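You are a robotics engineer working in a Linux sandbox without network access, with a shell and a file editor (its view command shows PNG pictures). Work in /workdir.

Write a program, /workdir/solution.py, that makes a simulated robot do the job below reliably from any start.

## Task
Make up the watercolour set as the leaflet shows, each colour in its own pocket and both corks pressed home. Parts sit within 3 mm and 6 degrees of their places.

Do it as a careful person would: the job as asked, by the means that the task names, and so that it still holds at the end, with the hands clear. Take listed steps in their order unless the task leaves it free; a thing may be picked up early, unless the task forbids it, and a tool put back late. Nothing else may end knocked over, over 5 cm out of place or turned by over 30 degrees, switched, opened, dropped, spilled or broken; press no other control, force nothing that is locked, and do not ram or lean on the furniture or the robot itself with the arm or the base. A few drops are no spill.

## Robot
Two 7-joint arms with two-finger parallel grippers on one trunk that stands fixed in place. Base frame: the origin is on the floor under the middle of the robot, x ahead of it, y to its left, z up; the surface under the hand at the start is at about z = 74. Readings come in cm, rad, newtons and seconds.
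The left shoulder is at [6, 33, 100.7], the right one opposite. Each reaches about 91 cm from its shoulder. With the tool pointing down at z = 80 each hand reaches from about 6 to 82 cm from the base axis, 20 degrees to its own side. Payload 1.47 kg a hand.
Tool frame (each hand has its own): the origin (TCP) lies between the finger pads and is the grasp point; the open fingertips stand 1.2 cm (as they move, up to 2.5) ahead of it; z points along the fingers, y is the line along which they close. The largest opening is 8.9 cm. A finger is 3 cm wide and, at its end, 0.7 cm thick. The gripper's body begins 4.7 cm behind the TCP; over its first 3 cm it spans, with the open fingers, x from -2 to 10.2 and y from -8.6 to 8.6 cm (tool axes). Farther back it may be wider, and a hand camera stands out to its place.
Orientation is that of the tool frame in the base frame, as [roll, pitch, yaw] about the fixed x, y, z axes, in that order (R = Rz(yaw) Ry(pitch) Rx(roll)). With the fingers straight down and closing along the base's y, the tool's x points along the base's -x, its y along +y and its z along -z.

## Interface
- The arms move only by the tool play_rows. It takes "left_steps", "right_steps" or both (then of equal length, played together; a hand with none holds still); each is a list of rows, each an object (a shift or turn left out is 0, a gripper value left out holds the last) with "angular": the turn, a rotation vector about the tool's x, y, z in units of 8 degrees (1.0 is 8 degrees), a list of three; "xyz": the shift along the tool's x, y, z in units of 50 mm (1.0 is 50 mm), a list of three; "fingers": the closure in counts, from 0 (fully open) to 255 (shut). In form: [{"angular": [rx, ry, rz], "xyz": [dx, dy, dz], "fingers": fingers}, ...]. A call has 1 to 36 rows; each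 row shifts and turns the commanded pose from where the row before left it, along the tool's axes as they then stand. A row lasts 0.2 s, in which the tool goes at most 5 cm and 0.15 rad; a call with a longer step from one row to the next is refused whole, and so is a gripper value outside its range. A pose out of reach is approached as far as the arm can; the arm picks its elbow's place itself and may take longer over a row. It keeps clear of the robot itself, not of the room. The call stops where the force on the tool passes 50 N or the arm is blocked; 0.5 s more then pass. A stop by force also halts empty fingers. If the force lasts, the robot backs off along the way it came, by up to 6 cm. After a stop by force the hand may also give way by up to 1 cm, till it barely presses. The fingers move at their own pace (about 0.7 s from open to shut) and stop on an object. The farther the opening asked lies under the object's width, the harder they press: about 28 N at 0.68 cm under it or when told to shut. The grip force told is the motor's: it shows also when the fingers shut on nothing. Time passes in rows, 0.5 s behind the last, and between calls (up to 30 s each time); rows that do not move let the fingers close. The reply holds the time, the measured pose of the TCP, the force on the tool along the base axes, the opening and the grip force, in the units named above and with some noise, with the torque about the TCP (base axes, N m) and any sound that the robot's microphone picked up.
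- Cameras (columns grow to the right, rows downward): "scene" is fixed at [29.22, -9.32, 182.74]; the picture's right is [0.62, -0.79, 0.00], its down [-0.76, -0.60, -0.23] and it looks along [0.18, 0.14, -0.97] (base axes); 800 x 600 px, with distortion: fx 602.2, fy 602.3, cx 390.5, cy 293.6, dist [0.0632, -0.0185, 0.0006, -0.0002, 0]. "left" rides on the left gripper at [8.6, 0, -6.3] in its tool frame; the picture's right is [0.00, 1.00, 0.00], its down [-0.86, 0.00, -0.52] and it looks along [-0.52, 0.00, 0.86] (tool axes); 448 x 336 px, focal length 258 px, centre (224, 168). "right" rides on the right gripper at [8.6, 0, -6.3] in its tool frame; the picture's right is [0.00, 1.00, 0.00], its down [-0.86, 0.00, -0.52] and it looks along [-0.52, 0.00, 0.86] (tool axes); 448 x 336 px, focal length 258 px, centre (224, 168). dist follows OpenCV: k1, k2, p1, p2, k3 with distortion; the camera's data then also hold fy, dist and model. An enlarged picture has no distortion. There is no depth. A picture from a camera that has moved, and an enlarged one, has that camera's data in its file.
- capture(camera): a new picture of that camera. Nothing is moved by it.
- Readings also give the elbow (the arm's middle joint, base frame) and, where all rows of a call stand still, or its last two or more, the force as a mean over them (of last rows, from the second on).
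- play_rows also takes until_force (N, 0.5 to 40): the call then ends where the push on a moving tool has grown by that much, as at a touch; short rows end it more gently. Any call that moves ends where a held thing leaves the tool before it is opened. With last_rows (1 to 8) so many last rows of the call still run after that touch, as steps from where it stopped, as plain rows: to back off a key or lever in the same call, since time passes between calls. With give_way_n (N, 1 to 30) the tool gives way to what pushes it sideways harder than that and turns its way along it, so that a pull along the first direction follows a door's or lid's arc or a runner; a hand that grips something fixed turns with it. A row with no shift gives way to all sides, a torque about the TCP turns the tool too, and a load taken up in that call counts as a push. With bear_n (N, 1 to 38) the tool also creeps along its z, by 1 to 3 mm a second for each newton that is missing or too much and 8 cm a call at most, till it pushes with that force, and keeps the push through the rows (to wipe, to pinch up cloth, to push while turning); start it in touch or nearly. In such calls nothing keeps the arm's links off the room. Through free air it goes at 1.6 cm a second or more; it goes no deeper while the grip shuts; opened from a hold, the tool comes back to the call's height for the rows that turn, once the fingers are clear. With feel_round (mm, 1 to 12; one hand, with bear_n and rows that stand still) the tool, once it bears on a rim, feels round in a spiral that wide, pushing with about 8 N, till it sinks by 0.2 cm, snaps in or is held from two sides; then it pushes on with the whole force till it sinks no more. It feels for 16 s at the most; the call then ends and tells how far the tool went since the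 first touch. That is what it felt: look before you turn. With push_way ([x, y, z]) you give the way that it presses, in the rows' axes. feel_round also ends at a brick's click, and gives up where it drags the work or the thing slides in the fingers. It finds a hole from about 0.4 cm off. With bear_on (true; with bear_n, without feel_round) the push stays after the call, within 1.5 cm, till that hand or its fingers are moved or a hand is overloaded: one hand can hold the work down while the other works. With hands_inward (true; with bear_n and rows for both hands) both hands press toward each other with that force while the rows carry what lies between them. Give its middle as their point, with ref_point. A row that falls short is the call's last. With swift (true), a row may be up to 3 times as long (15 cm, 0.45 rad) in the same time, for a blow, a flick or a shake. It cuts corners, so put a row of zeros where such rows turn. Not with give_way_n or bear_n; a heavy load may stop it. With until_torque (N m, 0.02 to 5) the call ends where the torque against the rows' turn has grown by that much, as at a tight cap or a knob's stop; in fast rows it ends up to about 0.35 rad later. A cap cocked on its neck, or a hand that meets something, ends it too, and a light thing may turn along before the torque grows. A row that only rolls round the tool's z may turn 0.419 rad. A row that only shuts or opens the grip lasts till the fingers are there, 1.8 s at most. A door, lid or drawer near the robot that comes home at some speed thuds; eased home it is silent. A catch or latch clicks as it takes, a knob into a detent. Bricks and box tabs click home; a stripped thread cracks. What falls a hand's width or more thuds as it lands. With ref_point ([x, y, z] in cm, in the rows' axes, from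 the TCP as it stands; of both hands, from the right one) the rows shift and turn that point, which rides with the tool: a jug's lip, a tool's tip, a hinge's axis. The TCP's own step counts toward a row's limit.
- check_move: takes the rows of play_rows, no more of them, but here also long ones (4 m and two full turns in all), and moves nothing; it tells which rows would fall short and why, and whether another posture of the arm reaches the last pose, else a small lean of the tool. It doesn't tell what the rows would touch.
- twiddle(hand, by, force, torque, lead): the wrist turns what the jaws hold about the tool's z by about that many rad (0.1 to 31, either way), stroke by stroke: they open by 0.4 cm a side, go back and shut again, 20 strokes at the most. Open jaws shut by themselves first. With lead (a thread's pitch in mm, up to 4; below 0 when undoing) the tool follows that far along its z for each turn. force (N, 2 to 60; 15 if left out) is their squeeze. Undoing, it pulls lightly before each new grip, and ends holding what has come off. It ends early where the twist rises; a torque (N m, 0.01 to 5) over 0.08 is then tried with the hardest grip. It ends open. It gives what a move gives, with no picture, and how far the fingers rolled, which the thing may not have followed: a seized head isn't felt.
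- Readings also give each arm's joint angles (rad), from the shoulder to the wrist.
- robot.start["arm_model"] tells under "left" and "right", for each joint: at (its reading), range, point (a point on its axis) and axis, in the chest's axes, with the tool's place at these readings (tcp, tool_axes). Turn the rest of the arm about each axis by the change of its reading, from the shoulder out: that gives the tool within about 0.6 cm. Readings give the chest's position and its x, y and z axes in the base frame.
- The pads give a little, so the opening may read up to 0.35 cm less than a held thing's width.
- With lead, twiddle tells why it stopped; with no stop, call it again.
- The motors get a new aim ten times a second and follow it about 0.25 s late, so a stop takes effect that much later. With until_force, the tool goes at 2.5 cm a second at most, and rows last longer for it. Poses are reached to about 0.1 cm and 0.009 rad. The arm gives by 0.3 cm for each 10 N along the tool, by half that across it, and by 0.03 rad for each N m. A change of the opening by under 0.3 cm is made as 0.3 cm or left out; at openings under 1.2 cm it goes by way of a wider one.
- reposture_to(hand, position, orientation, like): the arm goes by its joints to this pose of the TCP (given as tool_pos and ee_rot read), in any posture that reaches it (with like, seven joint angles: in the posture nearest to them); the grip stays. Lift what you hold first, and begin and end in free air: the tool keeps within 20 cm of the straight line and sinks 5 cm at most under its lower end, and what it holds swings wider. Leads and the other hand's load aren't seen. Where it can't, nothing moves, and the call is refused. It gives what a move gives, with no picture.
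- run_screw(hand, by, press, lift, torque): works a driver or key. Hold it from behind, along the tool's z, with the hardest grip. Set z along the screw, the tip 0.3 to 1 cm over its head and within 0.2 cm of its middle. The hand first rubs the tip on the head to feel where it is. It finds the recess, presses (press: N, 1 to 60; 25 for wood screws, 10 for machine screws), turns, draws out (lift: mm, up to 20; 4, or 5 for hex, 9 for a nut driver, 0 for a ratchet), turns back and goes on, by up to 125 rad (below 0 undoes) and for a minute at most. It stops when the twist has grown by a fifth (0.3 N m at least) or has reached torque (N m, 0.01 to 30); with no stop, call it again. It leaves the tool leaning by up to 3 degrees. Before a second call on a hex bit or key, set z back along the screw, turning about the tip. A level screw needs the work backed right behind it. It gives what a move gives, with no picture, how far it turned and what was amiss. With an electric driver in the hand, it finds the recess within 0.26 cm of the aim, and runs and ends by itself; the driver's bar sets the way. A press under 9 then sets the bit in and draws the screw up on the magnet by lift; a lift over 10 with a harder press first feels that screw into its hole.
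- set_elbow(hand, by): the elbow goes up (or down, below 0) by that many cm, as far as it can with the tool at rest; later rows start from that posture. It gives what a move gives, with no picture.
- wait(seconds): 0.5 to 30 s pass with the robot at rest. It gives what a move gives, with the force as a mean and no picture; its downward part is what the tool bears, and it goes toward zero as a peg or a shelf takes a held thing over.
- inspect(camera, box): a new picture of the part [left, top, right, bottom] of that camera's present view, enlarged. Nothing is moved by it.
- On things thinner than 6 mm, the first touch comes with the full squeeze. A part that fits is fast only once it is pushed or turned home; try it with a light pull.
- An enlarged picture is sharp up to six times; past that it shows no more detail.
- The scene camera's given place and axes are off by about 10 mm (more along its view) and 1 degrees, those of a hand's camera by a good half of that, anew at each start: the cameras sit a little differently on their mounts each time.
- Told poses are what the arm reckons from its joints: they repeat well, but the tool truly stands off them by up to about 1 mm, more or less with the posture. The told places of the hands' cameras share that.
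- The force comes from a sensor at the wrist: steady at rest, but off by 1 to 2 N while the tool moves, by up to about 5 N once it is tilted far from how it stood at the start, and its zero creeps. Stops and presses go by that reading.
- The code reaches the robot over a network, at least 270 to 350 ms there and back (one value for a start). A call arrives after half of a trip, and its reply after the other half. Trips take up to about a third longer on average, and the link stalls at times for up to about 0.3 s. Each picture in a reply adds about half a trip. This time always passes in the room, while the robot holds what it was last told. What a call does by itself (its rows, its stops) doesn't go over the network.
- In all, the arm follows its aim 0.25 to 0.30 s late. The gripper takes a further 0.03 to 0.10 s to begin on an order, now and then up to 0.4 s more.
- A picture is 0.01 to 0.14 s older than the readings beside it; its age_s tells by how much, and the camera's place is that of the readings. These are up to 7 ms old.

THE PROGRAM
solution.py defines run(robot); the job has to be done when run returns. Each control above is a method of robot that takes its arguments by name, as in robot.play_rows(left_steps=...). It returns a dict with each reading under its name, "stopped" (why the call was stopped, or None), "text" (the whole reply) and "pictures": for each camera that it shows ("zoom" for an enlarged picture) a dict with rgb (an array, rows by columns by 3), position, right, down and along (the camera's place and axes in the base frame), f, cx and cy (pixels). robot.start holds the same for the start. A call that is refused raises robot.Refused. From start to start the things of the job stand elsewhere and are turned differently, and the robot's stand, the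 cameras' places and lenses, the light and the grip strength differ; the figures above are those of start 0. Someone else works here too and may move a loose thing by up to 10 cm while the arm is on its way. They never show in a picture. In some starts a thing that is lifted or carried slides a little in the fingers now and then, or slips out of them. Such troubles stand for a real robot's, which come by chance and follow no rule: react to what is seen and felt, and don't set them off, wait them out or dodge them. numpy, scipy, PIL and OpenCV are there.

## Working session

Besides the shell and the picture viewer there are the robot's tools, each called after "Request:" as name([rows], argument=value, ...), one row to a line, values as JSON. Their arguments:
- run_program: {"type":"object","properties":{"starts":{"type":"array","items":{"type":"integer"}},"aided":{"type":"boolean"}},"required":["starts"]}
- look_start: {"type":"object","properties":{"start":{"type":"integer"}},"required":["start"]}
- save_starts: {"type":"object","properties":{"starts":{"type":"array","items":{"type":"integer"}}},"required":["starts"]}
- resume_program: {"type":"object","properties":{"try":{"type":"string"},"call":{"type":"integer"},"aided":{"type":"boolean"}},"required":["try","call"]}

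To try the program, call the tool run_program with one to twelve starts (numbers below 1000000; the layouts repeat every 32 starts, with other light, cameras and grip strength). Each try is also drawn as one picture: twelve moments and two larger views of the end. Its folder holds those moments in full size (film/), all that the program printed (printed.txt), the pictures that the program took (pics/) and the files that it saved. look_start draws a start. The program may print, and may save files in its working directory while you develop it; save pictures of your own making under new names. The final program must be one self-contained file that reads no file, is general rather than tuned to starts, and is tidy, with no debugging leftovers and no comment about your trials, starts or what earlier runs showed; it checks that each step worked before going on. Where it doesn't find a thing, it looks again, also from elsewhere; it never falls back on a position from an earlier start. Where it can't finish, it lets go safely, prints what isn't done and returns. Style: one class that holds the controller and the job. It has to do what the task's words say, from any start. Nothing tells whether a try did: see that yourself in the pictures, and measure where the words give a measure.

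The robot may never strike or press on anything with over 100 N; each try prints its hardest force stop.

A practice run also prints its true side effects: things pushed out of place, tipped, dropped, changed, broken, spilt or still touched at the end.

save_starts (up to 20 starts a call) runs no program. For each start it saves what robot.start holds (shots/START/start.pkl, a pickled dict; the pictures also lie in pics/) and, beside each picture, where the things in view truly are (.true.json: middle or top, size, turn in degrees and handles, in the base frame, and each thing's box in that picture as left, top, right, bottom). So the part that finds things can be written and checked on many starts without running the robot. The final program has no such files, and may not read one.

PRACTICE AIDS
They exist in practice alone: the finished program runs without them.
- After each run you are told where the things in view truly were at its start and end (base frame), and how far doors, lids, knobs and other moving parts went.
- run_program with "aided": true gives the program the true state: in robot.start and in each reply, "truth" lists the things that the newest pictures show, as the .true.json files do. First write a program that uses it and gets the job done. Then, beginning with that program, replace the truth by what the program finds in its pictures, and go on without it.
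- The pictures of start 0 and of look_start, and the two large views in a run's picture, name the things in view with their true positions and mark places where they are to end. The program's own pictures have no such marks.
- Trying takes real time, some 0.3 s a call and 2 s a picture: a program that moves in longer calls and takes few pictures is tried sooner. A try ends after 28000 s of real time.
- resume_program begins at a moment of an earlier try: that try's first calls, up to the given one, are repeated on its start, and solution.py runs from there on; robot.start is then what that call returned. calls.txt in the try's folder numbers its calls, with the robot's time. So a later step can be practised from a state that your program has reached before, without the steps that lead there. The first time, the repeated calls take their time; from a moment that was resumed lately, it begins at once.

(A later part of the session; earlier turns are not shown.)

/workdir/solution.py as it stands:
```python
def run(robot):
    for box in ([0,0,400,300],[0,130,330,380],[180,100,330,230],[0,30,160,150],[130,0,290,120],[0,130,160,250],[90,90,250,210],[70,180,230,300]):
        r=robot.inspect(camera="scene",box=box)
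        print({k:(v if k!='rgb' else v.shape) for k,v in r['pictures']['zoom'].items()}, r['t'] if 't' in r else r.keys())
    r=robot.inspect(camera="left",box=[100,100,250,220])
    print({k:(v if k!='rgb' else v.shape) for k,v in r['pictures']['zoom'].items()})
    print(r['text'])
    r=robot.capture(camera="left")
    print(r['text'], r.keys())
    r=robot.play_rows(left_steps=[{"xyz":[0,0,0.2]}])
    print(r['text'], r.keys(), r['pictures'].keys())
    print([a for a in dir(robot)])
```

View /workdir/pics/a.png

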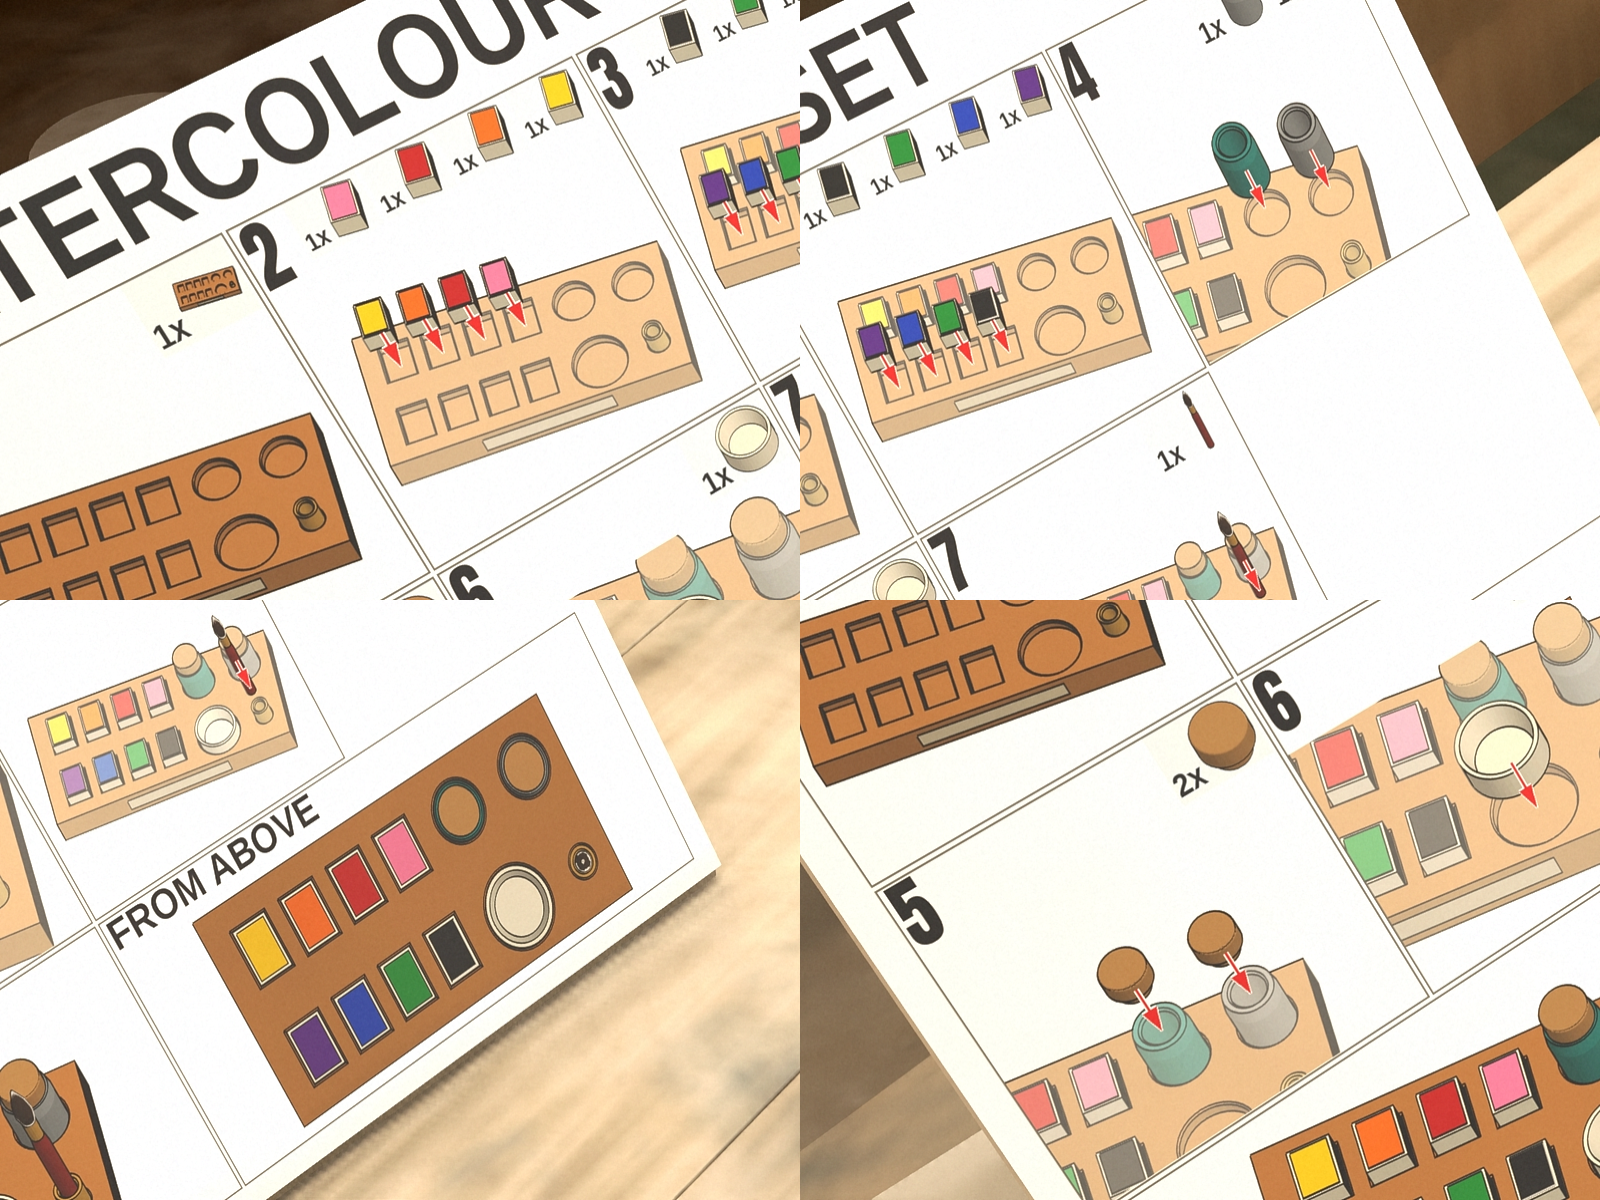

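View /workdir/pics/b.png

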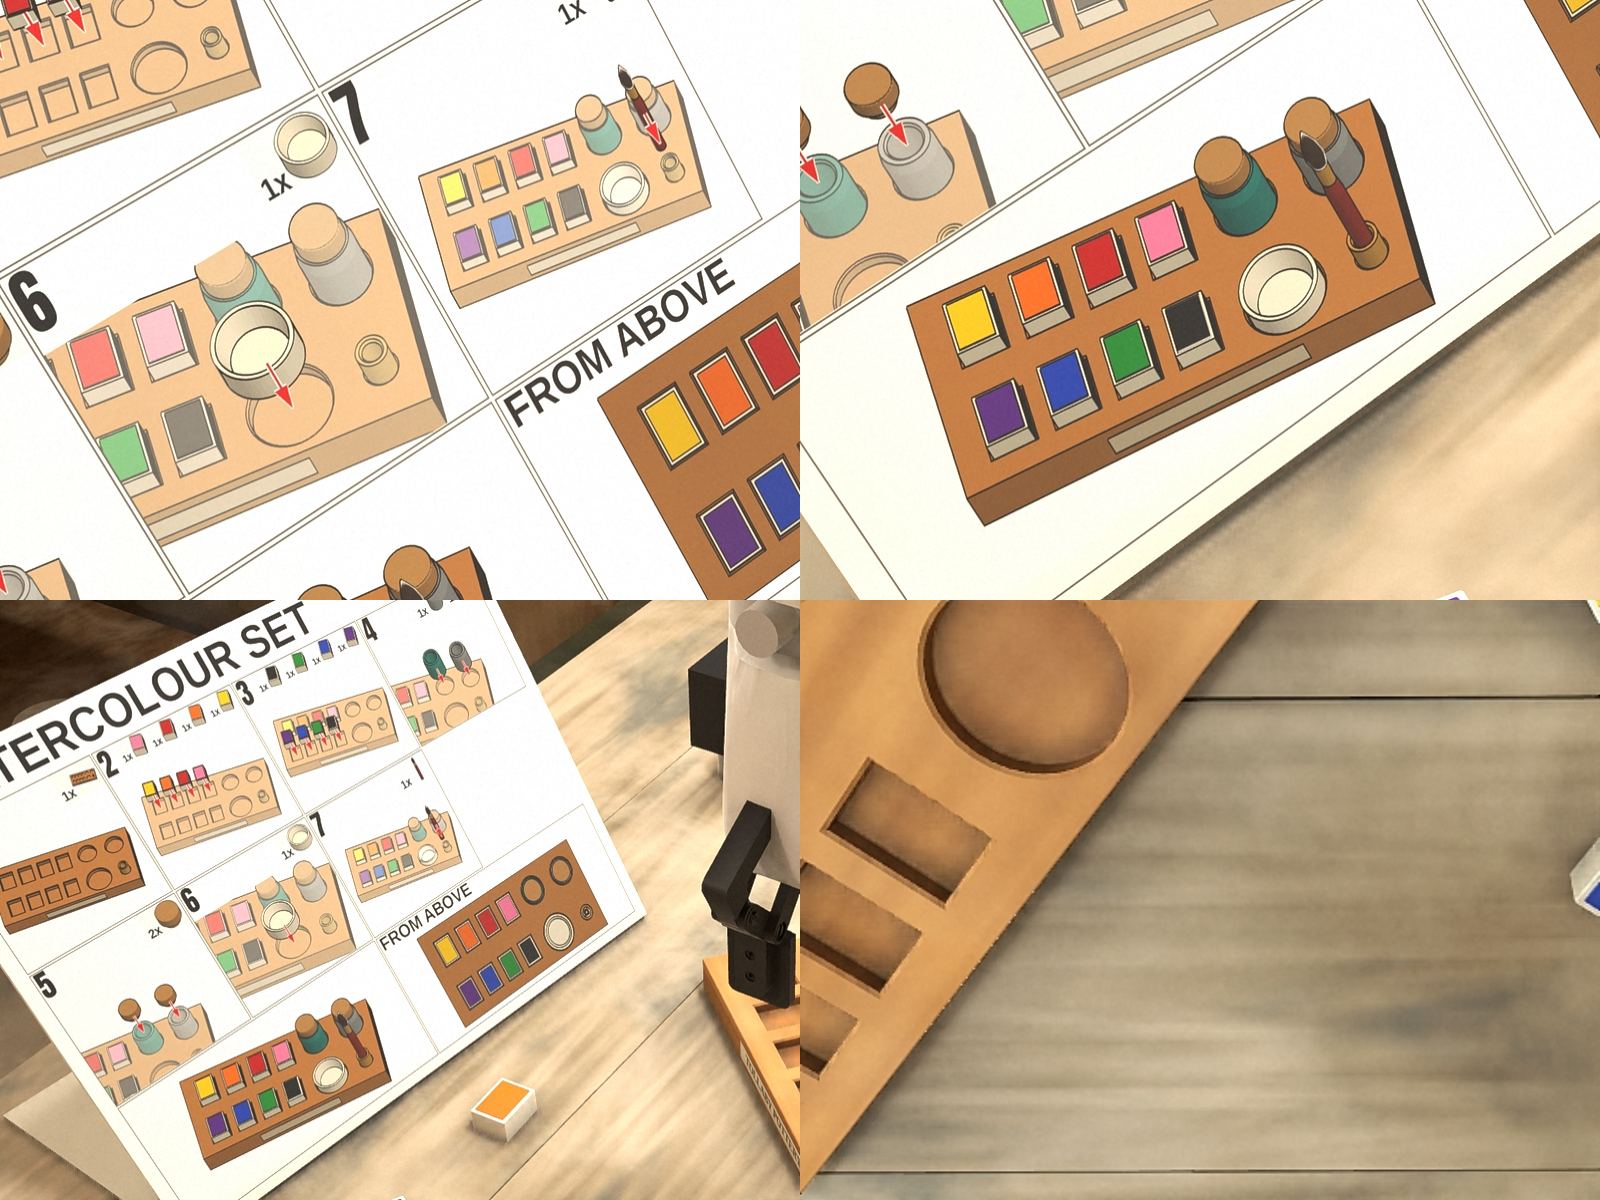

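```bash
cd /workdir; cat > lib0.py <<'E'
import json,pickle,numpy as np
def truth(i):
    d={}
    for c in ('scene','left','right'):
        for t in json.load(open(f'shots/{i}/pics/000_{c}.true.json'))['things']:
            k=t['name']
            if 'cork' in k:
                if 'cork1' in d and d['cork1']['centre']!=t['centre']: k='cork2'
                else: k='cork1'
            d[k]=t
    return d
def start(i): return pickle.load(open(f'shots/{i}/start.pkl','rb'))
E
python3 -c "
from lib0 import *
import cv2
tiles=[]
col={'yellow':(0,220,255),'orange':(0,128,255),'red':(0,0,255),'pink':(200,150,255),'purple':(160,0,128),'blue':(255,0,0),'green':(0,160,0),'black':(0,0,0),'teal':(150,150,0),'grey':(128,128,128),'mixing':(200,220,220),'wash':(0,0,128),'cork1':(60,120,200),'cork2':(60,120,200),'beech':(80,150,220),'drilled':(30,60,100)}
sizes={}
allp={}
for i in range(32):
    d=truth(i); s=start(i)
    im=np.full((200,400,3),255,np.uint8)
    P=lambda x,y:(int(200-y*3),int(200-(x-25)*3))
    for k,t in d.items():
        sizes.setdefault(k,set()).add((tuple(t['size']),tuple(t['foot_top_z'])))
        allp.setdefault(k,[]).append(t['centre'])
        a=np.radians(t['yaw']);R=np.array([[np.cos(a),-np.sin(a)],[np.sin(a),np.cos(a)]])
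        pts=[P(*(np.array(t['centre'][:2])+R@(np.array(t['size'][:2])*q/2))) for q in ([1,1],[1,-1],[-1,-1],[-1,1])]
        cv2.fillPoly(im,[np.array(pts)],col[k.split()[0]])
        if 'beech' in k: cv2.circle(im,P(*(np.array(t['centre'][:2])+R@[12,-3])),3,(0,0,0),-1)
    cv2.putText(im,str(i),(5,20),0,0.6,(0,0,0),2); cv2.rectangle(im,(0,0),(399,199),(0,0,0)); cv2.line(im,(200,0),(200,200),(200,200,200))
    tiles.append(im)
    print(i,len(d),d['beech paint block']['centre'],d['beech paint block']['yaw'],s['left_tool_pos'],s['right_tool_pos'],s['pictures']['scene']['position'],s['pictures']['scene']['f'],s['pictures']['left']['f'],s['pictures']['right']['f'], s['chest position'])
cv2.imwrite('pics/a.png',np.vstack([np.hstack(tiles[4*r:4*r+4]) for r in range(8)]))
for k in sizes: print(k,sizes[k],np.min(allp[k],0),np.max(allp[k],0))
"
```

```text
0 16 [50.7, -6.5, 76.1] 100.0 [36.26, 14.78, 109.01] [41.87, -26.17, 109.35] [ 29.22  -9.32 182.74] 602.2 258.2 258.2 [-0.01, -0.01, 100.69]
1 16 [72.3, 24.3, 76.1] -93.0 [56.68, 32.12, 100.42] [43.96, -14.74, 106.0] [ 32.89  17.53 178.82] 675.9 258.2 258.2 [0.02, -0.01, 100.71]
2 16 [57.4, 4.3, 76.1] -176.0 [42.46, 18.37, 106.01] [45.05, -10.83, 103.89] [-3.0000e-02 -5.8390e+01  1.9615e+02] 803.8 258.2 258.2 [0.0, -0.0, 100.68]
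3 16 [46.9, -7.3, 76.1] -94.0 [44.17, 13.74, 103.06] [47.53, -24.34, 101.5] [  2.69  84.52 231.77] 803.8 258.2 258.2 [-0.0, 0.01, 100.7]
4 16 [64.4, -7.2, 76.1] -177.0 [45.36, 9.26, 102.23] [50.69, -36.47, 100.6] [ 37.36  -8.51 191.71] 586.1 258.2 258.2 [0.0, -0.01, 100.69]
5 16 [57.9, -7.5, 76.1] 87.0 [45.8, 6.52, 98.29] [40.39, -22.51, 105.17] [  7.55 -40.07 209.44] 803.8 258.2 258.2 [0.0, -0.0, 100.7]
6 16 [50.6, -11.3, 76.1] 140.0 [45.91, 6.19, 102.12] [36.67, -28.17, 108.14] [ 17.22  60.9  148.39] 803.8 258.2 258.2 [-0.01, 0.02, 100.71]
7 16 [57.5, -7.2, 76.1] 87.0 [45.19, 10.18, 103.19] [54.88, -26.82, 100.11] [ 32.34 -27.72 180.73] 668.7 258.2 258.2 [-0.0, 0.0, 100.68]
8 16 [59.7, -1.7, 76.1] -178.0 [37.33, 11.79, 108.87] [39.8, -23.52, 103.89] [ 36.68  17.76 185.05] 608.6 258.2 258.2 [-0.0, 0.02, 100.7]
9 15 [68.0, 2.8, 76.1] 88.0 [43.12, 16.91, 106.97] [36.45, -14.22, 108.6] [ 12.5    5.16 216.07] 803.8 258.2 258.2 [-0.02, -0.0, 100.68]
10 16 [54.8, -11.9, 76.1] -86.0 [44.5, 12.66, 102.73] [41.72, -25.76, 104.81] [ 19.45 -22.89 213.19] 803.8 258.2 258.2 [-0.0, 0.0, 100.7]
11 16 [67.7, -6.5, 76.1] -94.0 [38.49, 7.2, 109.24] [50.21, -40.32, 99.64] [ 34.41  -5.7  184.04] 754.6 258.2 258.2 [-0.0, 0.01, 100.7]
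12 16 [56.3, -17.7, 76.1] -88.0 [45.43, 8.9, 100.86] [37.89, -33.27, 109.16] [ 17.43 -12.18 184.98] 700.0 258.2 258.2 [0.01, 0.01, 100.72]
13 16 [55.9, -13.9, 76.1] -87.0 [37.5, 11.12, 109.12] [42.47, -32.36, 106.33] [ 30.72  -1.67 184.75] 711.6 258.2 258.2 [-0.02, -0.0, 100.69]Traceback (most recent call last):
  File "<string>", line 17, in <module>
    cv2.fillPoly(im,[np.array(pts)],col[k.split()[0]])
                                    ~~~^^^^^^^^^^^^^^
KeyError: 'leaflet'
```

View /workdir/pics/a.png

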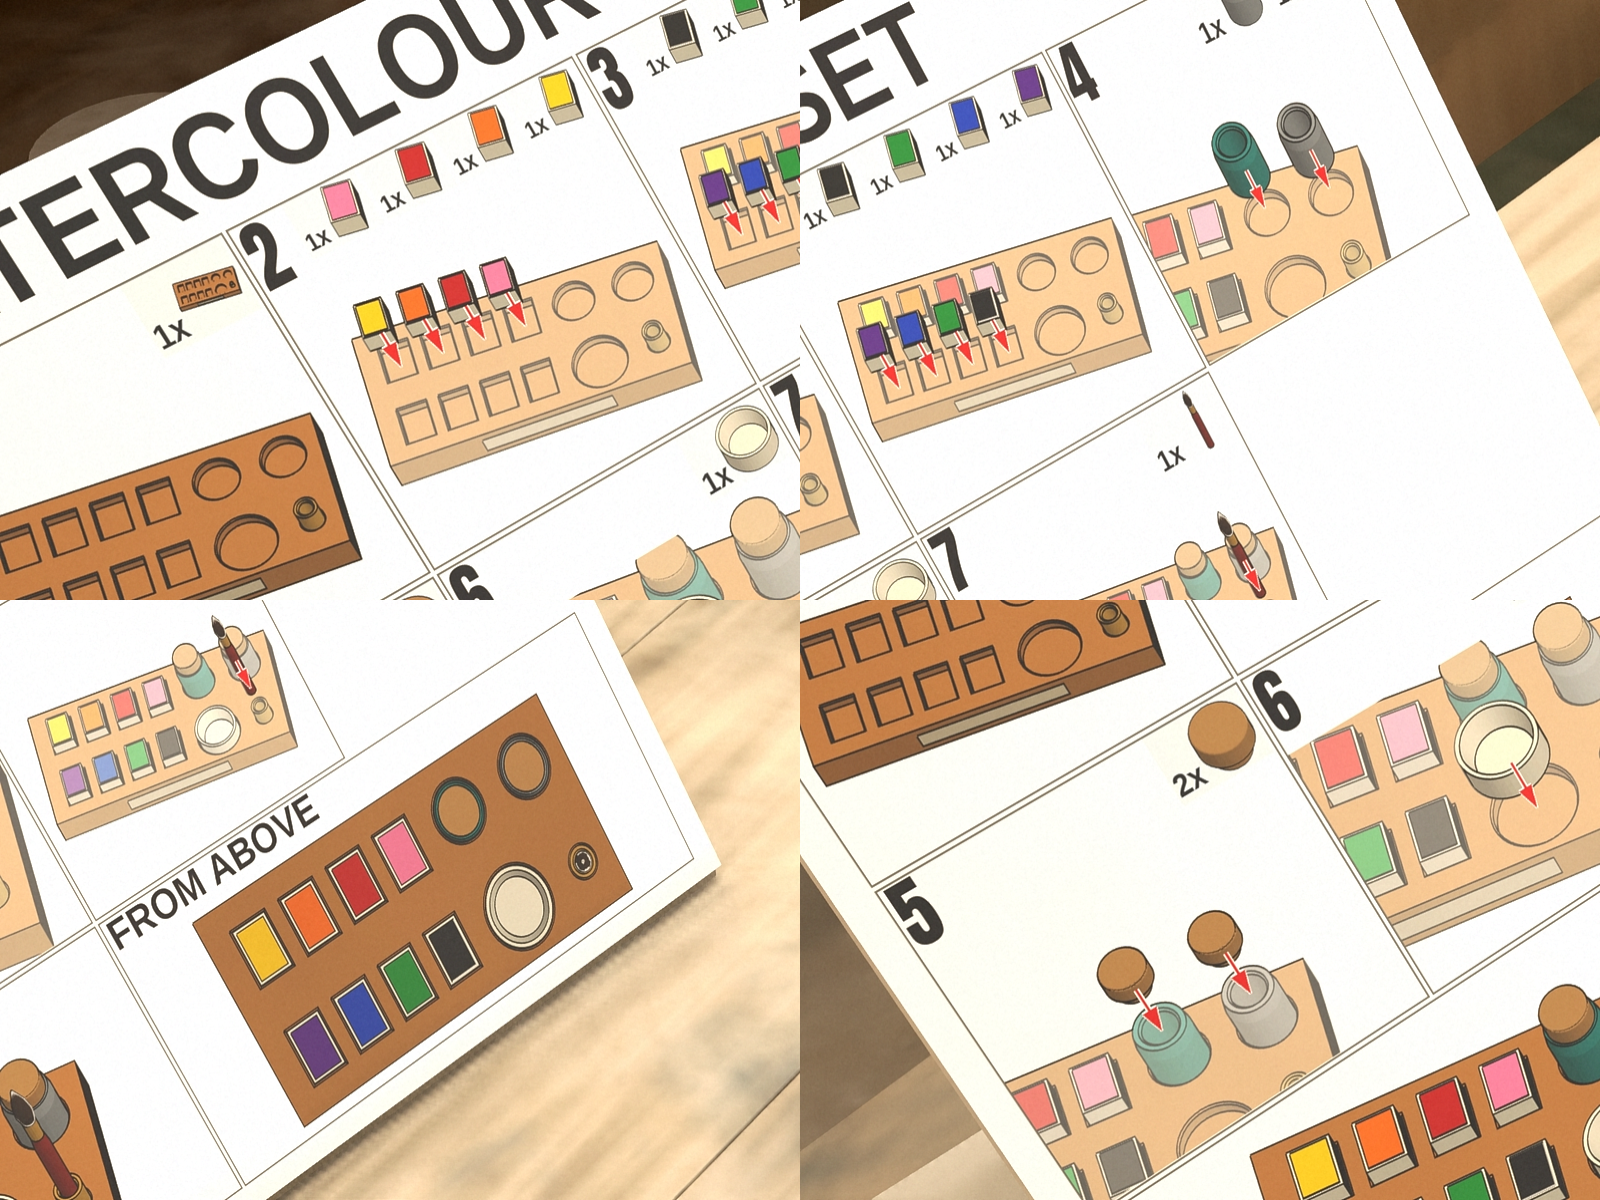

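```bash
cd /workdir; python3 -c "
from lib0 import *
import cv2
tiles=[]
col={'leaflet':(230,230,230),'yellow':(0,220,255),'orange':(0,128,255),'red':(0,0,255),'pink':(200,150,255),'purple':(160,0,128),'blue':(255,0,0),'green':(0,160,0),'black':(0,0,0),'teal':(150,150,0),'grey':(128,128,128),'mixing':(200,220,220),'wash':(0,0,128),'cork1':(60,120,200),'cork2':(60,120,200),'beech':(80,150,220),'drilled':(30,60,100)}
sizes={}
allp={}
for i in range(32):
    d=truth(i); s=start(i)
    im=np.full((200,400,3),255,np.uint8)
    P=lambda x,y:(int(200-y*3),int(200-(x-25)*3))
    for k,t in d.items():
        if 'leaf' in k: print(t)
        sizes.setdefault(k,set()).add((tuple(t['size']),tuple(t['foot_top_z'])))
        allp.setdefault(k,[]).append(t['centre'])
        a=np.radians(t['yaw']);R=np.array([[np.cos(a),-np.sin(a)],[np.sin(a),np.cos(a)]])
        pts=[P(*(np.array(t['centre'][:2])+R@(np.array(t['size'][:2])*q/2))) for q in ([1,1],[1,-1],[-1,-1],[-1,1])]
        cv2.fillPoly(im,[np.array(pts)],col[k.split()[0]])
        if 'beech' in k: cv2.circle(im,P(*(np.array(t['centre'][:2])+R@[12,-3])),3,(0,0,0),-1)
    cv2.putText(im,str(i),(5,20),0,0.6,(0,0,0),2); cv2.rectangle(im,(0,0),(399,199),(0,0,0)); cv2.line(im,(200,0),(200,200),(200,200,200))
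    tiles.append(im)
    if i>13:print(i,len(d),d['beech paint block']['centre'],d['beech paint block']['yaw'],s['left_tool_pos'],s['right_tool_pos'],s['pictures']['scene']['position'],s['pictures']['scene']['f'])
cv2.imwrite('pics/c.png',np.vstack([np.hstack(tiles[4*r:4*r+4]) for r in range(8)]))
for k in sizes: print(k,sizes[k],np.min(allp[k],0),np.max(allp[k],0))
"
```

```text
{'name': 'leaflet', 'centre': [83.5, 3.0, 87.3], 'size': [42.0, 19.3, 26.5], 'yaw': -82.0, 'tilt': 0, 'foot_top_z': [74.0, 100.5], 'box': [251, 229, 448, 336]}
14 16 [52.7, -20.3, 76.1] 7.0 [46.21, 2.62, 102.52] [38.72, -25.33, 108.77] [ 39.65 -92.25 145.29] 631.5
15 16 [56.3, 3.1, 76.1] -92.0 [43.34, 30.43, 104.25] [44.58, -12.35, 99.76] [ 13.26 -16.03 215.62] 803.8
16 16 [63.3, -10.3, 76.1] 88.0 [45.23, 9.62, 104.86] [45.33, -35.45, 101.29] [ 45.34  66.71 139.89] 658.4
17 16 [61.9, -13.6, 76.1] -96.0 [45.47, 8.77, 101.98] [41.12, -28.31, 104.2] [-1.5000e-01  9.3410e+01  1.5509e+02] 803.8
18 15 [69.4, 6.6, 76.1] -90.0 [57.21, 27.79, 98.4] [37.58, -57.61, 107.95] [ 37.36 -10.94 189.32] 752.8
19 16 [54.0, -5.2, 76.1] -168.0 [41.47, 20.5, 109.27] [42.54, -18.24, 103.26] [ 35.12  15.1  183.01] 508.1
20 16 [65.0, 2.9, 76.1] -84.0 [43.55, 15.71, 106.0] [40.61, -22.23, 104.79] [ 36.05  17.54 182.91] 675.7
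21 15 [68.6, -10.9, 76.1] -87.0 [43.94, 14.51, 104.73] [39.76, -23.7, 106.11] [ 44.83 -22.46 181.89] 644.3
{'name': 'leaflet', 'centre': [81.9, 0.3, 87.3], 'size': [42.0, 19.3, 26.5], 'yaw': -91.0, 'tilt': 0, 'foot_top_z': [74.0, 100.5], 'box': [249, 247, 448, 336]}
22 16 [57.8, -17.3, 76.1] -82.0 [51.75, 1.85, 98.59] [36.68, -28.26, 108.1] [ 30.86  21.68 175.76] 554.7
23 16 [55.5, -18.2, 76.1] 3.0 [46.3, 1.26, 103.54] [49.64, -43.4, 98.94] [ 18.01   1.68 212.7 ] 803.8
24 16 [57.0, -15.7, 76.1] 11.0 [38.05, 9.4, 107.24] [45.23, -24.97, 102.1] [ 37.52  11.46 178.43] 739.7
25 16 [62.2, 3.9, 76.1] -96.0 [45.72, 27.53, 102.48] [44.19, -13.76, 101.94] [ 36.85  -4.22 183.88] 697.1
26 15 [66.5, -2.8, 76.1] -60.0 [37.32, 11.95, 108.52] [41.54, -20.45, 106.52] [ 39.77  12.11 184.92] 575.9
27 16 [56.4, -2.0, 76.1] -85.0 [45.04, 10.61, 100.92] [54.9, -29.03, 100.5] [ 16.26  15.61 217.  ] 803.8
28 16 [60.0, -1.4, 76.1] -87.0 [45.44, 25.34, 107.87] [43.46, -15.72, 103.39] [ 26.99 -19.06 179.06] 602.6
29 16 [63.9, 0.8, 76.1] -87.0 [43.17, 16.62, 106.05] [44.51, -12.59, 103.31] [ 35.72  24.15 185.81] 737.7
30 16 [67.7, -9.8, 76.1] -93.0 [45.85, 6.51, 102.18] [43.82, -27.04, 100.69] [ 29.14  -9.13 191.08] 684.7
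31 15 [65.5, -17.2, 76.1] -70.0 [39.05, 2.66, 108.71] [38.51, -25.6, 107.61] [ 27.78 -34.88 184.01] 635.1
beech paint block {((30.0, 14.0, 4.2), (74.0, 78.2))} [ 46.9 -20.3  76.1] [72.3 24.3 76.1]
yellow paint pan {((2.6, 3.6, 1.8), (74.0, 75.8))} [ 37.6 -10.4  74.9] [78.3 52.  74.9]
orange paint pan {((2.6, 3.6, 1.8), (74.0, 75.8))} [37.5 -5.8 74.9] [78.5 48.7 74.9]
red paint pan {((2.6, 3.6, 1.8), (74.0, 75.8))} [ 38.1 -17.8  74.9] [74.3 37.4 74.9]
pink paint pan {((2.6, 3.6, 1.8), (74.0, 75.8))} [38.8 -9.4 74.9] [78.9 55.6 74.9]
purple paint pan {((2.6, 3.6, 1.8), (74.0, 75.8))} [ 36.8 -15.9  74.9] [74.  43.1 74.9]
blue paint pan {((2.6, 3.6, 1.8), (74.0, 75.8))} [ 35.7 -13.5  74.9] [76.9 41.1 74.9]
green paint pan {((2.6, 3.6, 1.8), (74.0, 75.8))} [ 36.9 -18.1  74.9] [82.2 49.9 74.9]
black paint pan {((2.6, 3.6, 1.8), (74.0, 75.8))} [36.9 -6.7 74.9] [72.1 50.  74.9]
teal water jar {((3.8, 3.8, 4.0), (74.0, 78.0))} [ 41.5 -51.4  76. ] [81.9 14.8 76. ]
grey water jar {((3.8, 3.8, 4.0), (74.0, 78.0))} [ 37.  -56.7  76. ] [90.8  2.5 76. ]
mixing dish {((5.2, 5.2, 1.9), (74.0, 75.9))} [ 35.8 -59.3  74.9] [79.1 -5.8 74.9]
wash brush {((1.3, 1.3, 12.6), (74.6, 87.2))} [ 52.1 -41.9  80.9] [ 78.1 -15.6  80.9]
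cork1 {((3.2, 3.2, 2.1), (74.0, 76.1))} [ 41.2 -53.4  75. ] [88.2  7.5 75. ]
cork2 {((3.2, 3.2, 2.1), (74.0, 76.1))} [ 35.8 -47.1  75. ] [83.   0.7 75. ]
drilled brush block {((6.0, 6.0, 3.0), (74.0, 77.0))} [ 52.1 -41.9  75.5] [ 78.1 -15.6  75.5]
leaflet {((42.0, 19.3, 26.5), (74.0, 100.5))} [81.9  0.3 87.3] [83.5  3.  87.3]
```

View /workdir/pics/c.png

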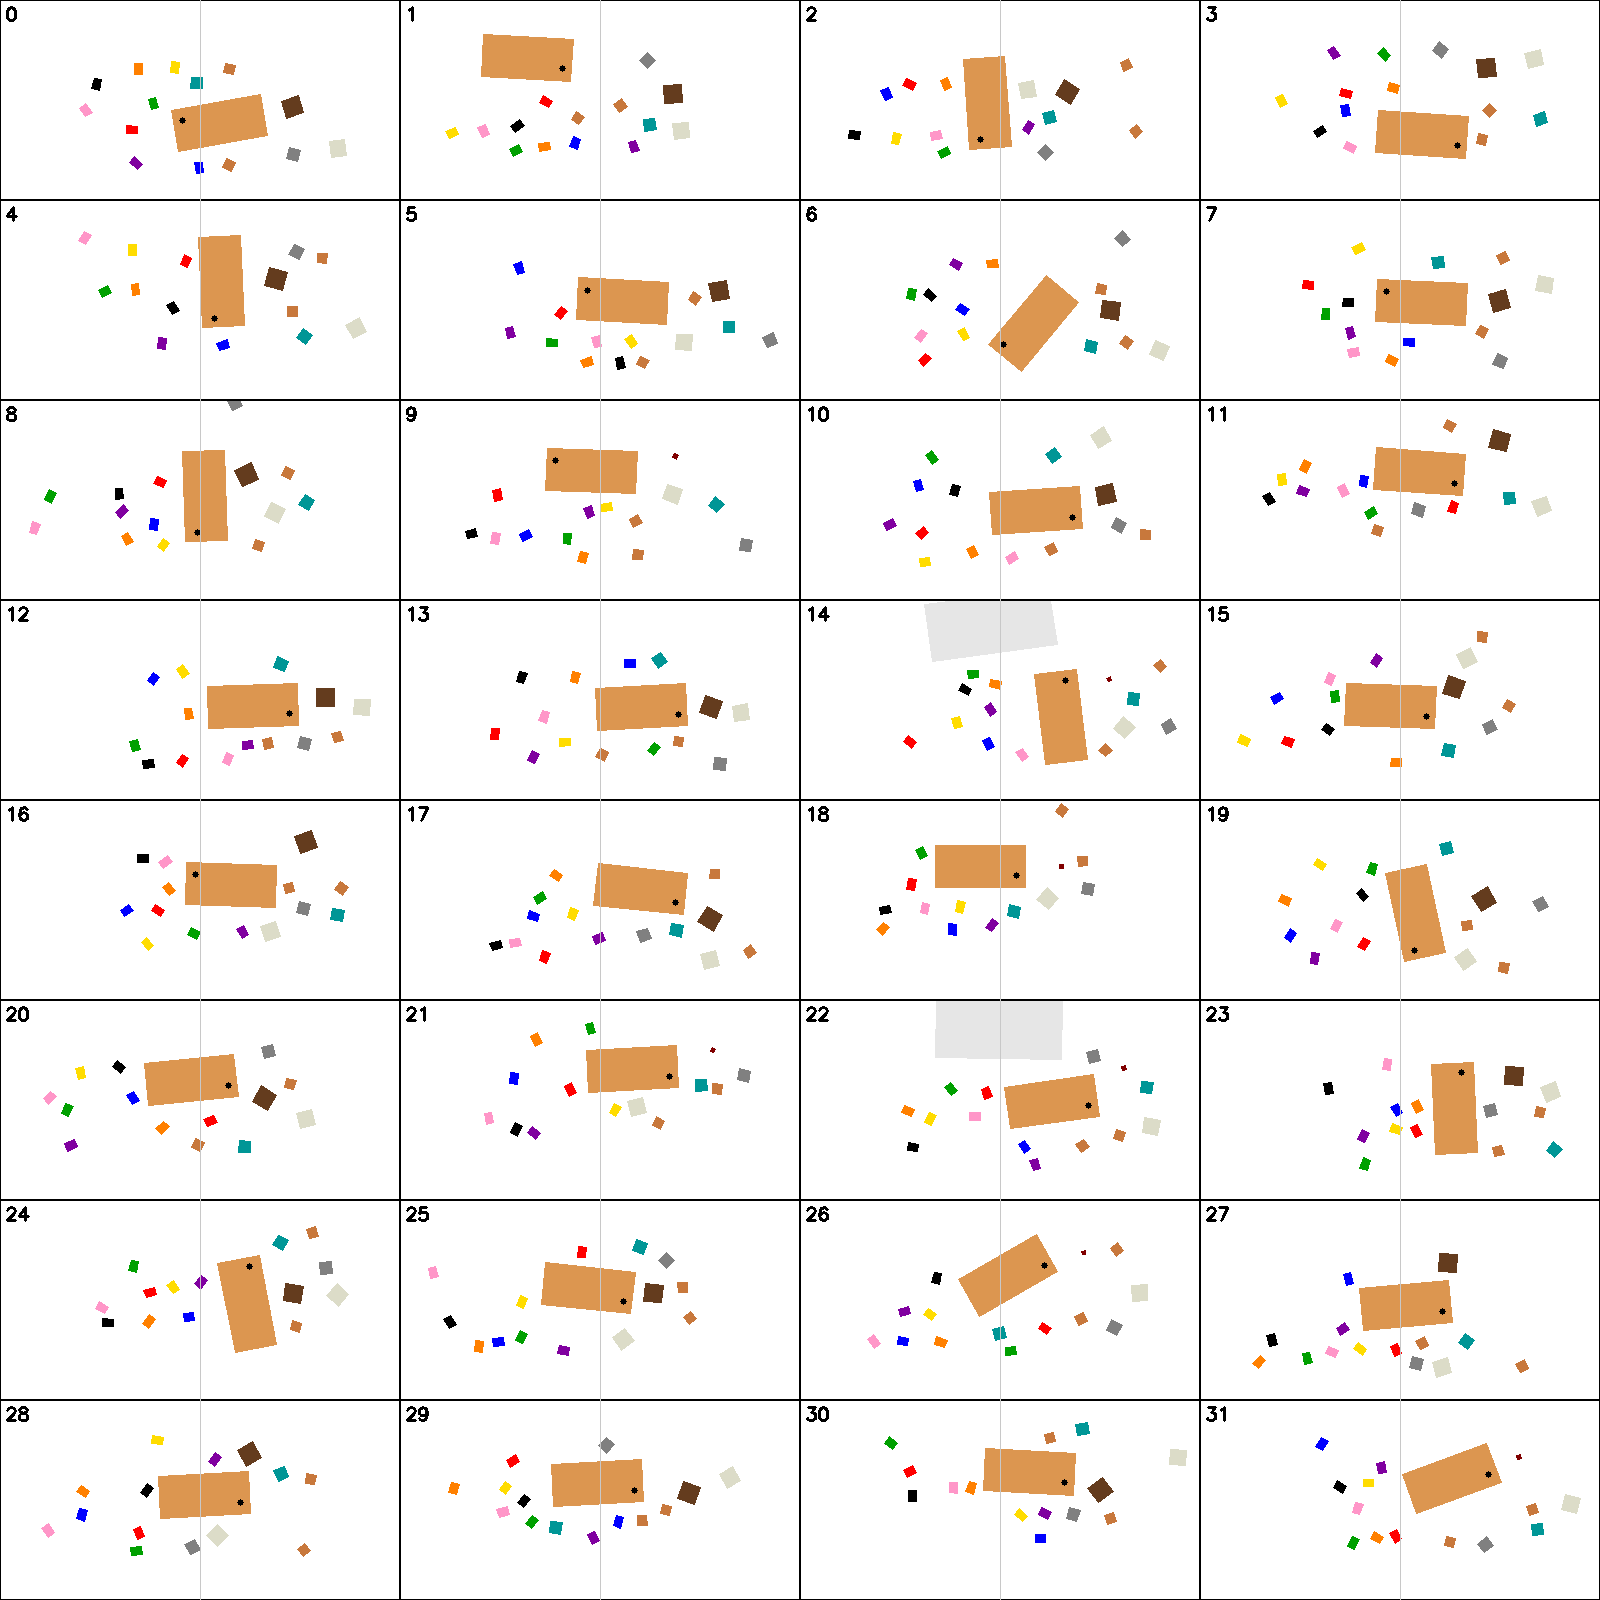

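```bash
cd /workdir; python3 -c "
from lib0 import *
S={'L':np.array([6,33]),'R':np.array([6,-33])}
pl={'yellow':(-11.8,3.3),'orange':(-7.7,3.3),'red':(-3.6,3.3),'pink':(0.5,3.3),'purple':(-11.8,-3.3),'blue':(-7.7,-3.3),'green':(-3.6,-3.3),'black':(0.5,-3.3),'teal':(5.5,3.3),'grey':(11.3,3.3),'mixing':(6,-3.3),'wash':(12,-3.3),'cork1':(5.5,3.3),'cork2':(11.3,3.3)}
for i in range(32):
    d=truth(i); b=d['beech paint block'];a=np.radians(b['yaw']);R=np.array([[np.cos(a),-np.sin(a)],[np.sin(a),np.cos(a)]])
    out=[]
    for k,t in d.items():
        k=k.split()[0]
        if k not in pl: continue
        p=np.array(t['centre'][:2]);q=np.array(b['centre'][:2])+R@pl[k]
        r={h:(round(np.linalg.norm(p-s)),round(np.linalg.norm(q-s))) for h,s in S.items()}
        if min(max(v) for v in r.values())>70: out.append(f'{k} L{r[\"L\"]} R{r[\"R\"]}')
    print(i,'; '.join(out))
"; python3 -c "
import cv2,numpy as np
ims=[cv2.resize(cv2.imread(f'shots/{i}/pics/000_scene.png'),(533,400),interpolation=cv2.INTER_AREA) for i in (8,9,11,14,16,18,21,26,31)]
cv2.imwrite('pics/a.png',np.vstack([np.hstack(ims[3*r:3*r+3]) for r in range(3)]))
"
```

```text
0 
1 teal L(66, 71) R(47, 86); grey L(82, 72) R(68, 83); mixing L(73, 64) R(43, 81); wash L(79, 66) R(55, 77); cork1 L(53, 71) R(61, 86); cork2 L(64, 72) R(57, 83)
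2 yellow L(39, 71) R(78, 72)
3 green L(73, 53) R(78, 48); grey L(83, 68) R(72, 46)
4 yellow L(70, 82) R(89, 74); orange L(57, 79) R(78, 70); red L(71, 76) R(75, 66); pink L(73, 73) R(102, 62); purple L(43, 79) R(59, 76); blue L(55, 75) R(45, 72); green L(55, 72) R(85, 68)
5 purple L(42, 76) R(75, 56); blue L(63, 73) R(87, 58)
6 orange L(71, 71) R(74, 50); purple L(67, 74) R(80, 58); grey L(104, 52) R(73, 43)
7 yellow L(72, 70) R(84, 50)
8 yellow L(43, 76) R(59, 71); purple L(49, 72) R(76, 74); grey L(96, 57) R(87, 51)
9 blue L(41, 75) R(70, 71); green L(45, 73) R(59, 73); black L(42, 72) R(86, 75); teal L(88, 64) R(51, 72); grey L(90, 62) R(40, 76); mixing L(79, 70) R(55, 78); wash L(89, 68) R(67, 81)
10 mixing L(99, 69) R(73, 48)
11 yellow L(59, 72) R(93, 76); orange L(64, 73) R(91, 74); red L(71, 75) R(52, 72); pink L(57, 76) R(76, 70); black L(54, 71) R(93, 64); wash L(98, 77) R(72, 59); cork2 L(92, 82) R(79, 66)
12 
13 
14 green L(65, 72) R(74, 44); black L(60, 74) R(71, 49)
15 cork2 L(95, 67) R(74, 59)
16 orange L(60, 74) R(71, 56); blue L(50, 79) R(75, 62); black L(68, 74) R(84, 65); wash L(99, 69) R(72, 70)
17 orange L(63, 72) R(77, 66); pink L(38, 76) R(72, 62)
18 pink L(50, 72) R(76, 77); teal L(61, 74) R(56, 75); grey L(84, 77) R(56, 72); cork1 L(98, 74) R(83, 75); cork2 L(89, 77) R(66, 72)
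19 yellow L(64, 72) R(88, 66); teal L(85, 61) R(72, 49)
20 
21 yellow L(62, 73) R(56, 74); orange L(73, 75) R(91, 72); red L(60, 77) R(70, 71); pink L(46, 79) R(84, 69); green L(82, 72) R(84, 64); black L(43, 74) R(74, 63)
22 black L(37, 71) R(72, 51)
23 black L(57, 74) R(80, 51)
24 green L(65, 71) R(84, 50); black L(45, 74) R(78, 54); teal L(93, 71) R(72, 60); cork2 L(103, 75) R(75, 66)
25 red L(73, 65) R(79, 72); teal L(84, 68) R(73, 67)
26 pink L(40, 72) R(84, 71); teal L(53, 77) R(53, 71); grey L(83, 82) R(43, 72); cork1 L(76, 77) R(46, 71); cork2 L(100, 82) R(69, 72)
27 
28 yellow L(75, 61) R(86, 71); purple L(76, 55) R(72, 66)
29 grey L(79, 75) R(77, 66)
30 yellow L(62, 73) R(54, 74); orange L(61, 74) R(71, 72); red L(62, 76) R(88, 70); pink L(59, 78) R(74, 69); green L(71, 70) R(99, 65); black L(54, 73) R(82, 63); teal L(97, 81) R(76, 67); mixing L(114, 76) R(72, 61); cork1 L(88, 81) R(75, 67)
31 blue L(71, 70) R(92, 58); black L(58, 77) R(78, 58)
```

View /workdir/pics/a.png

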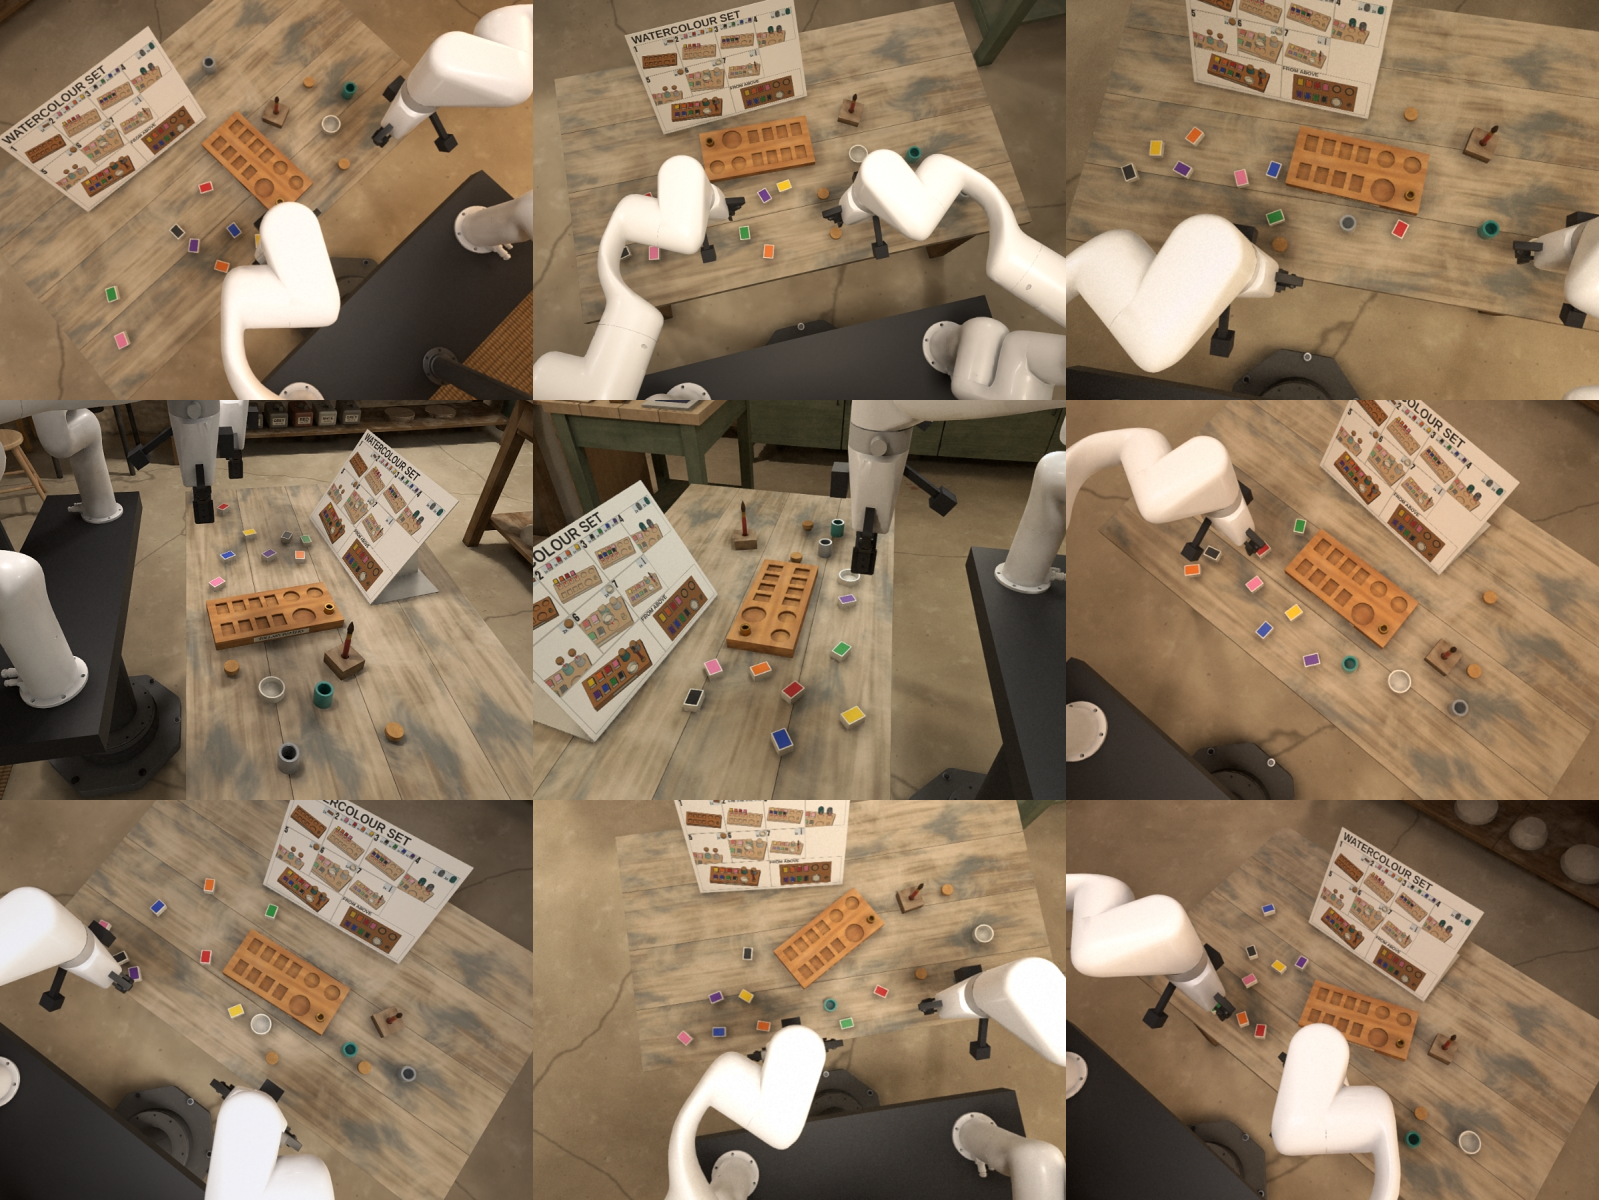

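```bash
cd /workdir; cat > base.py <<'E'
import numpy as np, cv2, pickle
from scipy.spatial.transform import Rotation as Rot
def tool(yaw,tilt=0):
    """tool x points toward heading yaw; tilt>0 swings the fingers toward that heading"""
    return Rot.from_euler('z',yaw).as_matrix()@Rot.from_euler('y',-tilt).as_matrix()@np.diag([1.,-1,-1])
class B:
    def __init__(s,robot):
        s.r=robot; s.st=robot.start; s.log=[]
    def pose(s,h):
        return np.array(s.st[h+'_tool_pos']),Rot.from_euler('xyz',s.st[h+'_ee_rot']).as_matrix()
    def rows(s,h,poses,step=4.5,f=None):
        p,R=s.pose(h); rows=[]
        for q,Q in poses:
            q=np.array(q,float)
            w=Rot.from_matrix(R.T@Q).as_rotvec()
            n=max(1,int(np.ceil(max(np.linalg.norm(q-p)/step,np.linalg.norm(w)/0.14))))
            d=(q-p)/n
            for i in range(n):
                r={'xyz':list(R.T@d/5),'angular':list(np.degrees(w/n)/8)}
                if f is not None: r['fingers']=f
                rows.append(r); R=R@Rot.from_rotvec(w/n).as_matrix()
            p=q
        return rows
    def play(s,h,rows,**k):
        for i in range(0,len(rows),36):
            s.st=s.r.play_rows(**{h+'_steps':rows[i:i+36]},**k)
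            if s.st['stopped']: print('STOP',s.st['stopped']); break
        return s.st
    def go(s,h,*poses,step=4.5,f=None,**k):
        s.play(h,s.rows(h,poses,step,f),**k)
        p,R=s.pose(h)
        print(h,'t',s.st['t'],'err',np.round(p-poses[-1][0],2),np.round(Rot.from_matrix(R@poses[-1][1].T).as_rotvec(),4),'q',s.st[h+'_joint angles'],'F',s.st[h+'_contact_force'],'o',s.st[h+'_opening'])
    def grip(s,h,f):
        s.play(h,[{'fingers':f}]); print('grip',f,s.st[h+'_opening'],s.st[h+'_grasp_force'],s.st['t'])
    def shot(s,h,box=None,tag=''):
        r=s.r.capture(camera=h) if box is None else s.r.inspect(camera=h,box=box)
        pic=list(r['pictures'].values())[0]
        s.log.append(dict(tag=tag,pic=pic,hand=h,pose=s.pose(h) if h!='scene' else None,st={k:v for k,v in s.st.items() if k not in('pictures',)},truth=r.get('truth')))
        return pic
    def save(s): pickle.dump(s.log,open('log.pkl','wb'))
E
cat base.py > solution.py; cat >> solution.py <<'E'
def run(robot):
    b=B(robot); D=np.radians
    print(robot.start['truth'][:2])
    b.go('left',([30,50,105],tool(D(170))))
    b.go('right',([45,-20,100],tool(D(180))))
    b.go('right',([45,-20,100],tool(D(180))))
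    for i in range(3):
        b.play('right',[{}]); print(b.pose('right')[0],b.st['right_ee_rot'])
    print(b.st['text'])
    for f in (50,100,150,200,230,255,0): 
        b.grip('right',f)
        if f in (150,255): b.shot('right',tag='fing')
    # block views
    for yaw in (180,135,90,45,0,-45,-90):
        R=tool(D(yaw)); c=np.array([50.7,-6.5,76.4]); 
        al=R@[-0.52,0,0.86]; cam=c-al*30; p=cam-R@[8.6,0,-6.3]
        b.go('right',(p,R)); b.shot('right',tag='block')
    b.save()
    for yaw in (-45,0):
        b.go('right',([50,-20,100],tool(D(yaw))))
    for name,c in (('jar',[40.2,-31.2,76]),('dish',[42.2,-46,75]),('cork',[36.6,-9.6,75]),('brush',[56,-30.9,81])):
        R=tool(D(0),D(-25)); c=np.array(c)
        al=R@[-0.52,0,0.86]; cam=c-al*38; p=cam-R@[8.6,0,-6.3]
        b.go('right',(p,R)); w=40 if name!='brush' else 80
        b.shot('right',[224-w,168-w*.75,224+w,168+w*.75],tag=name)
    b.save()
E
```

```text
(no output)
```

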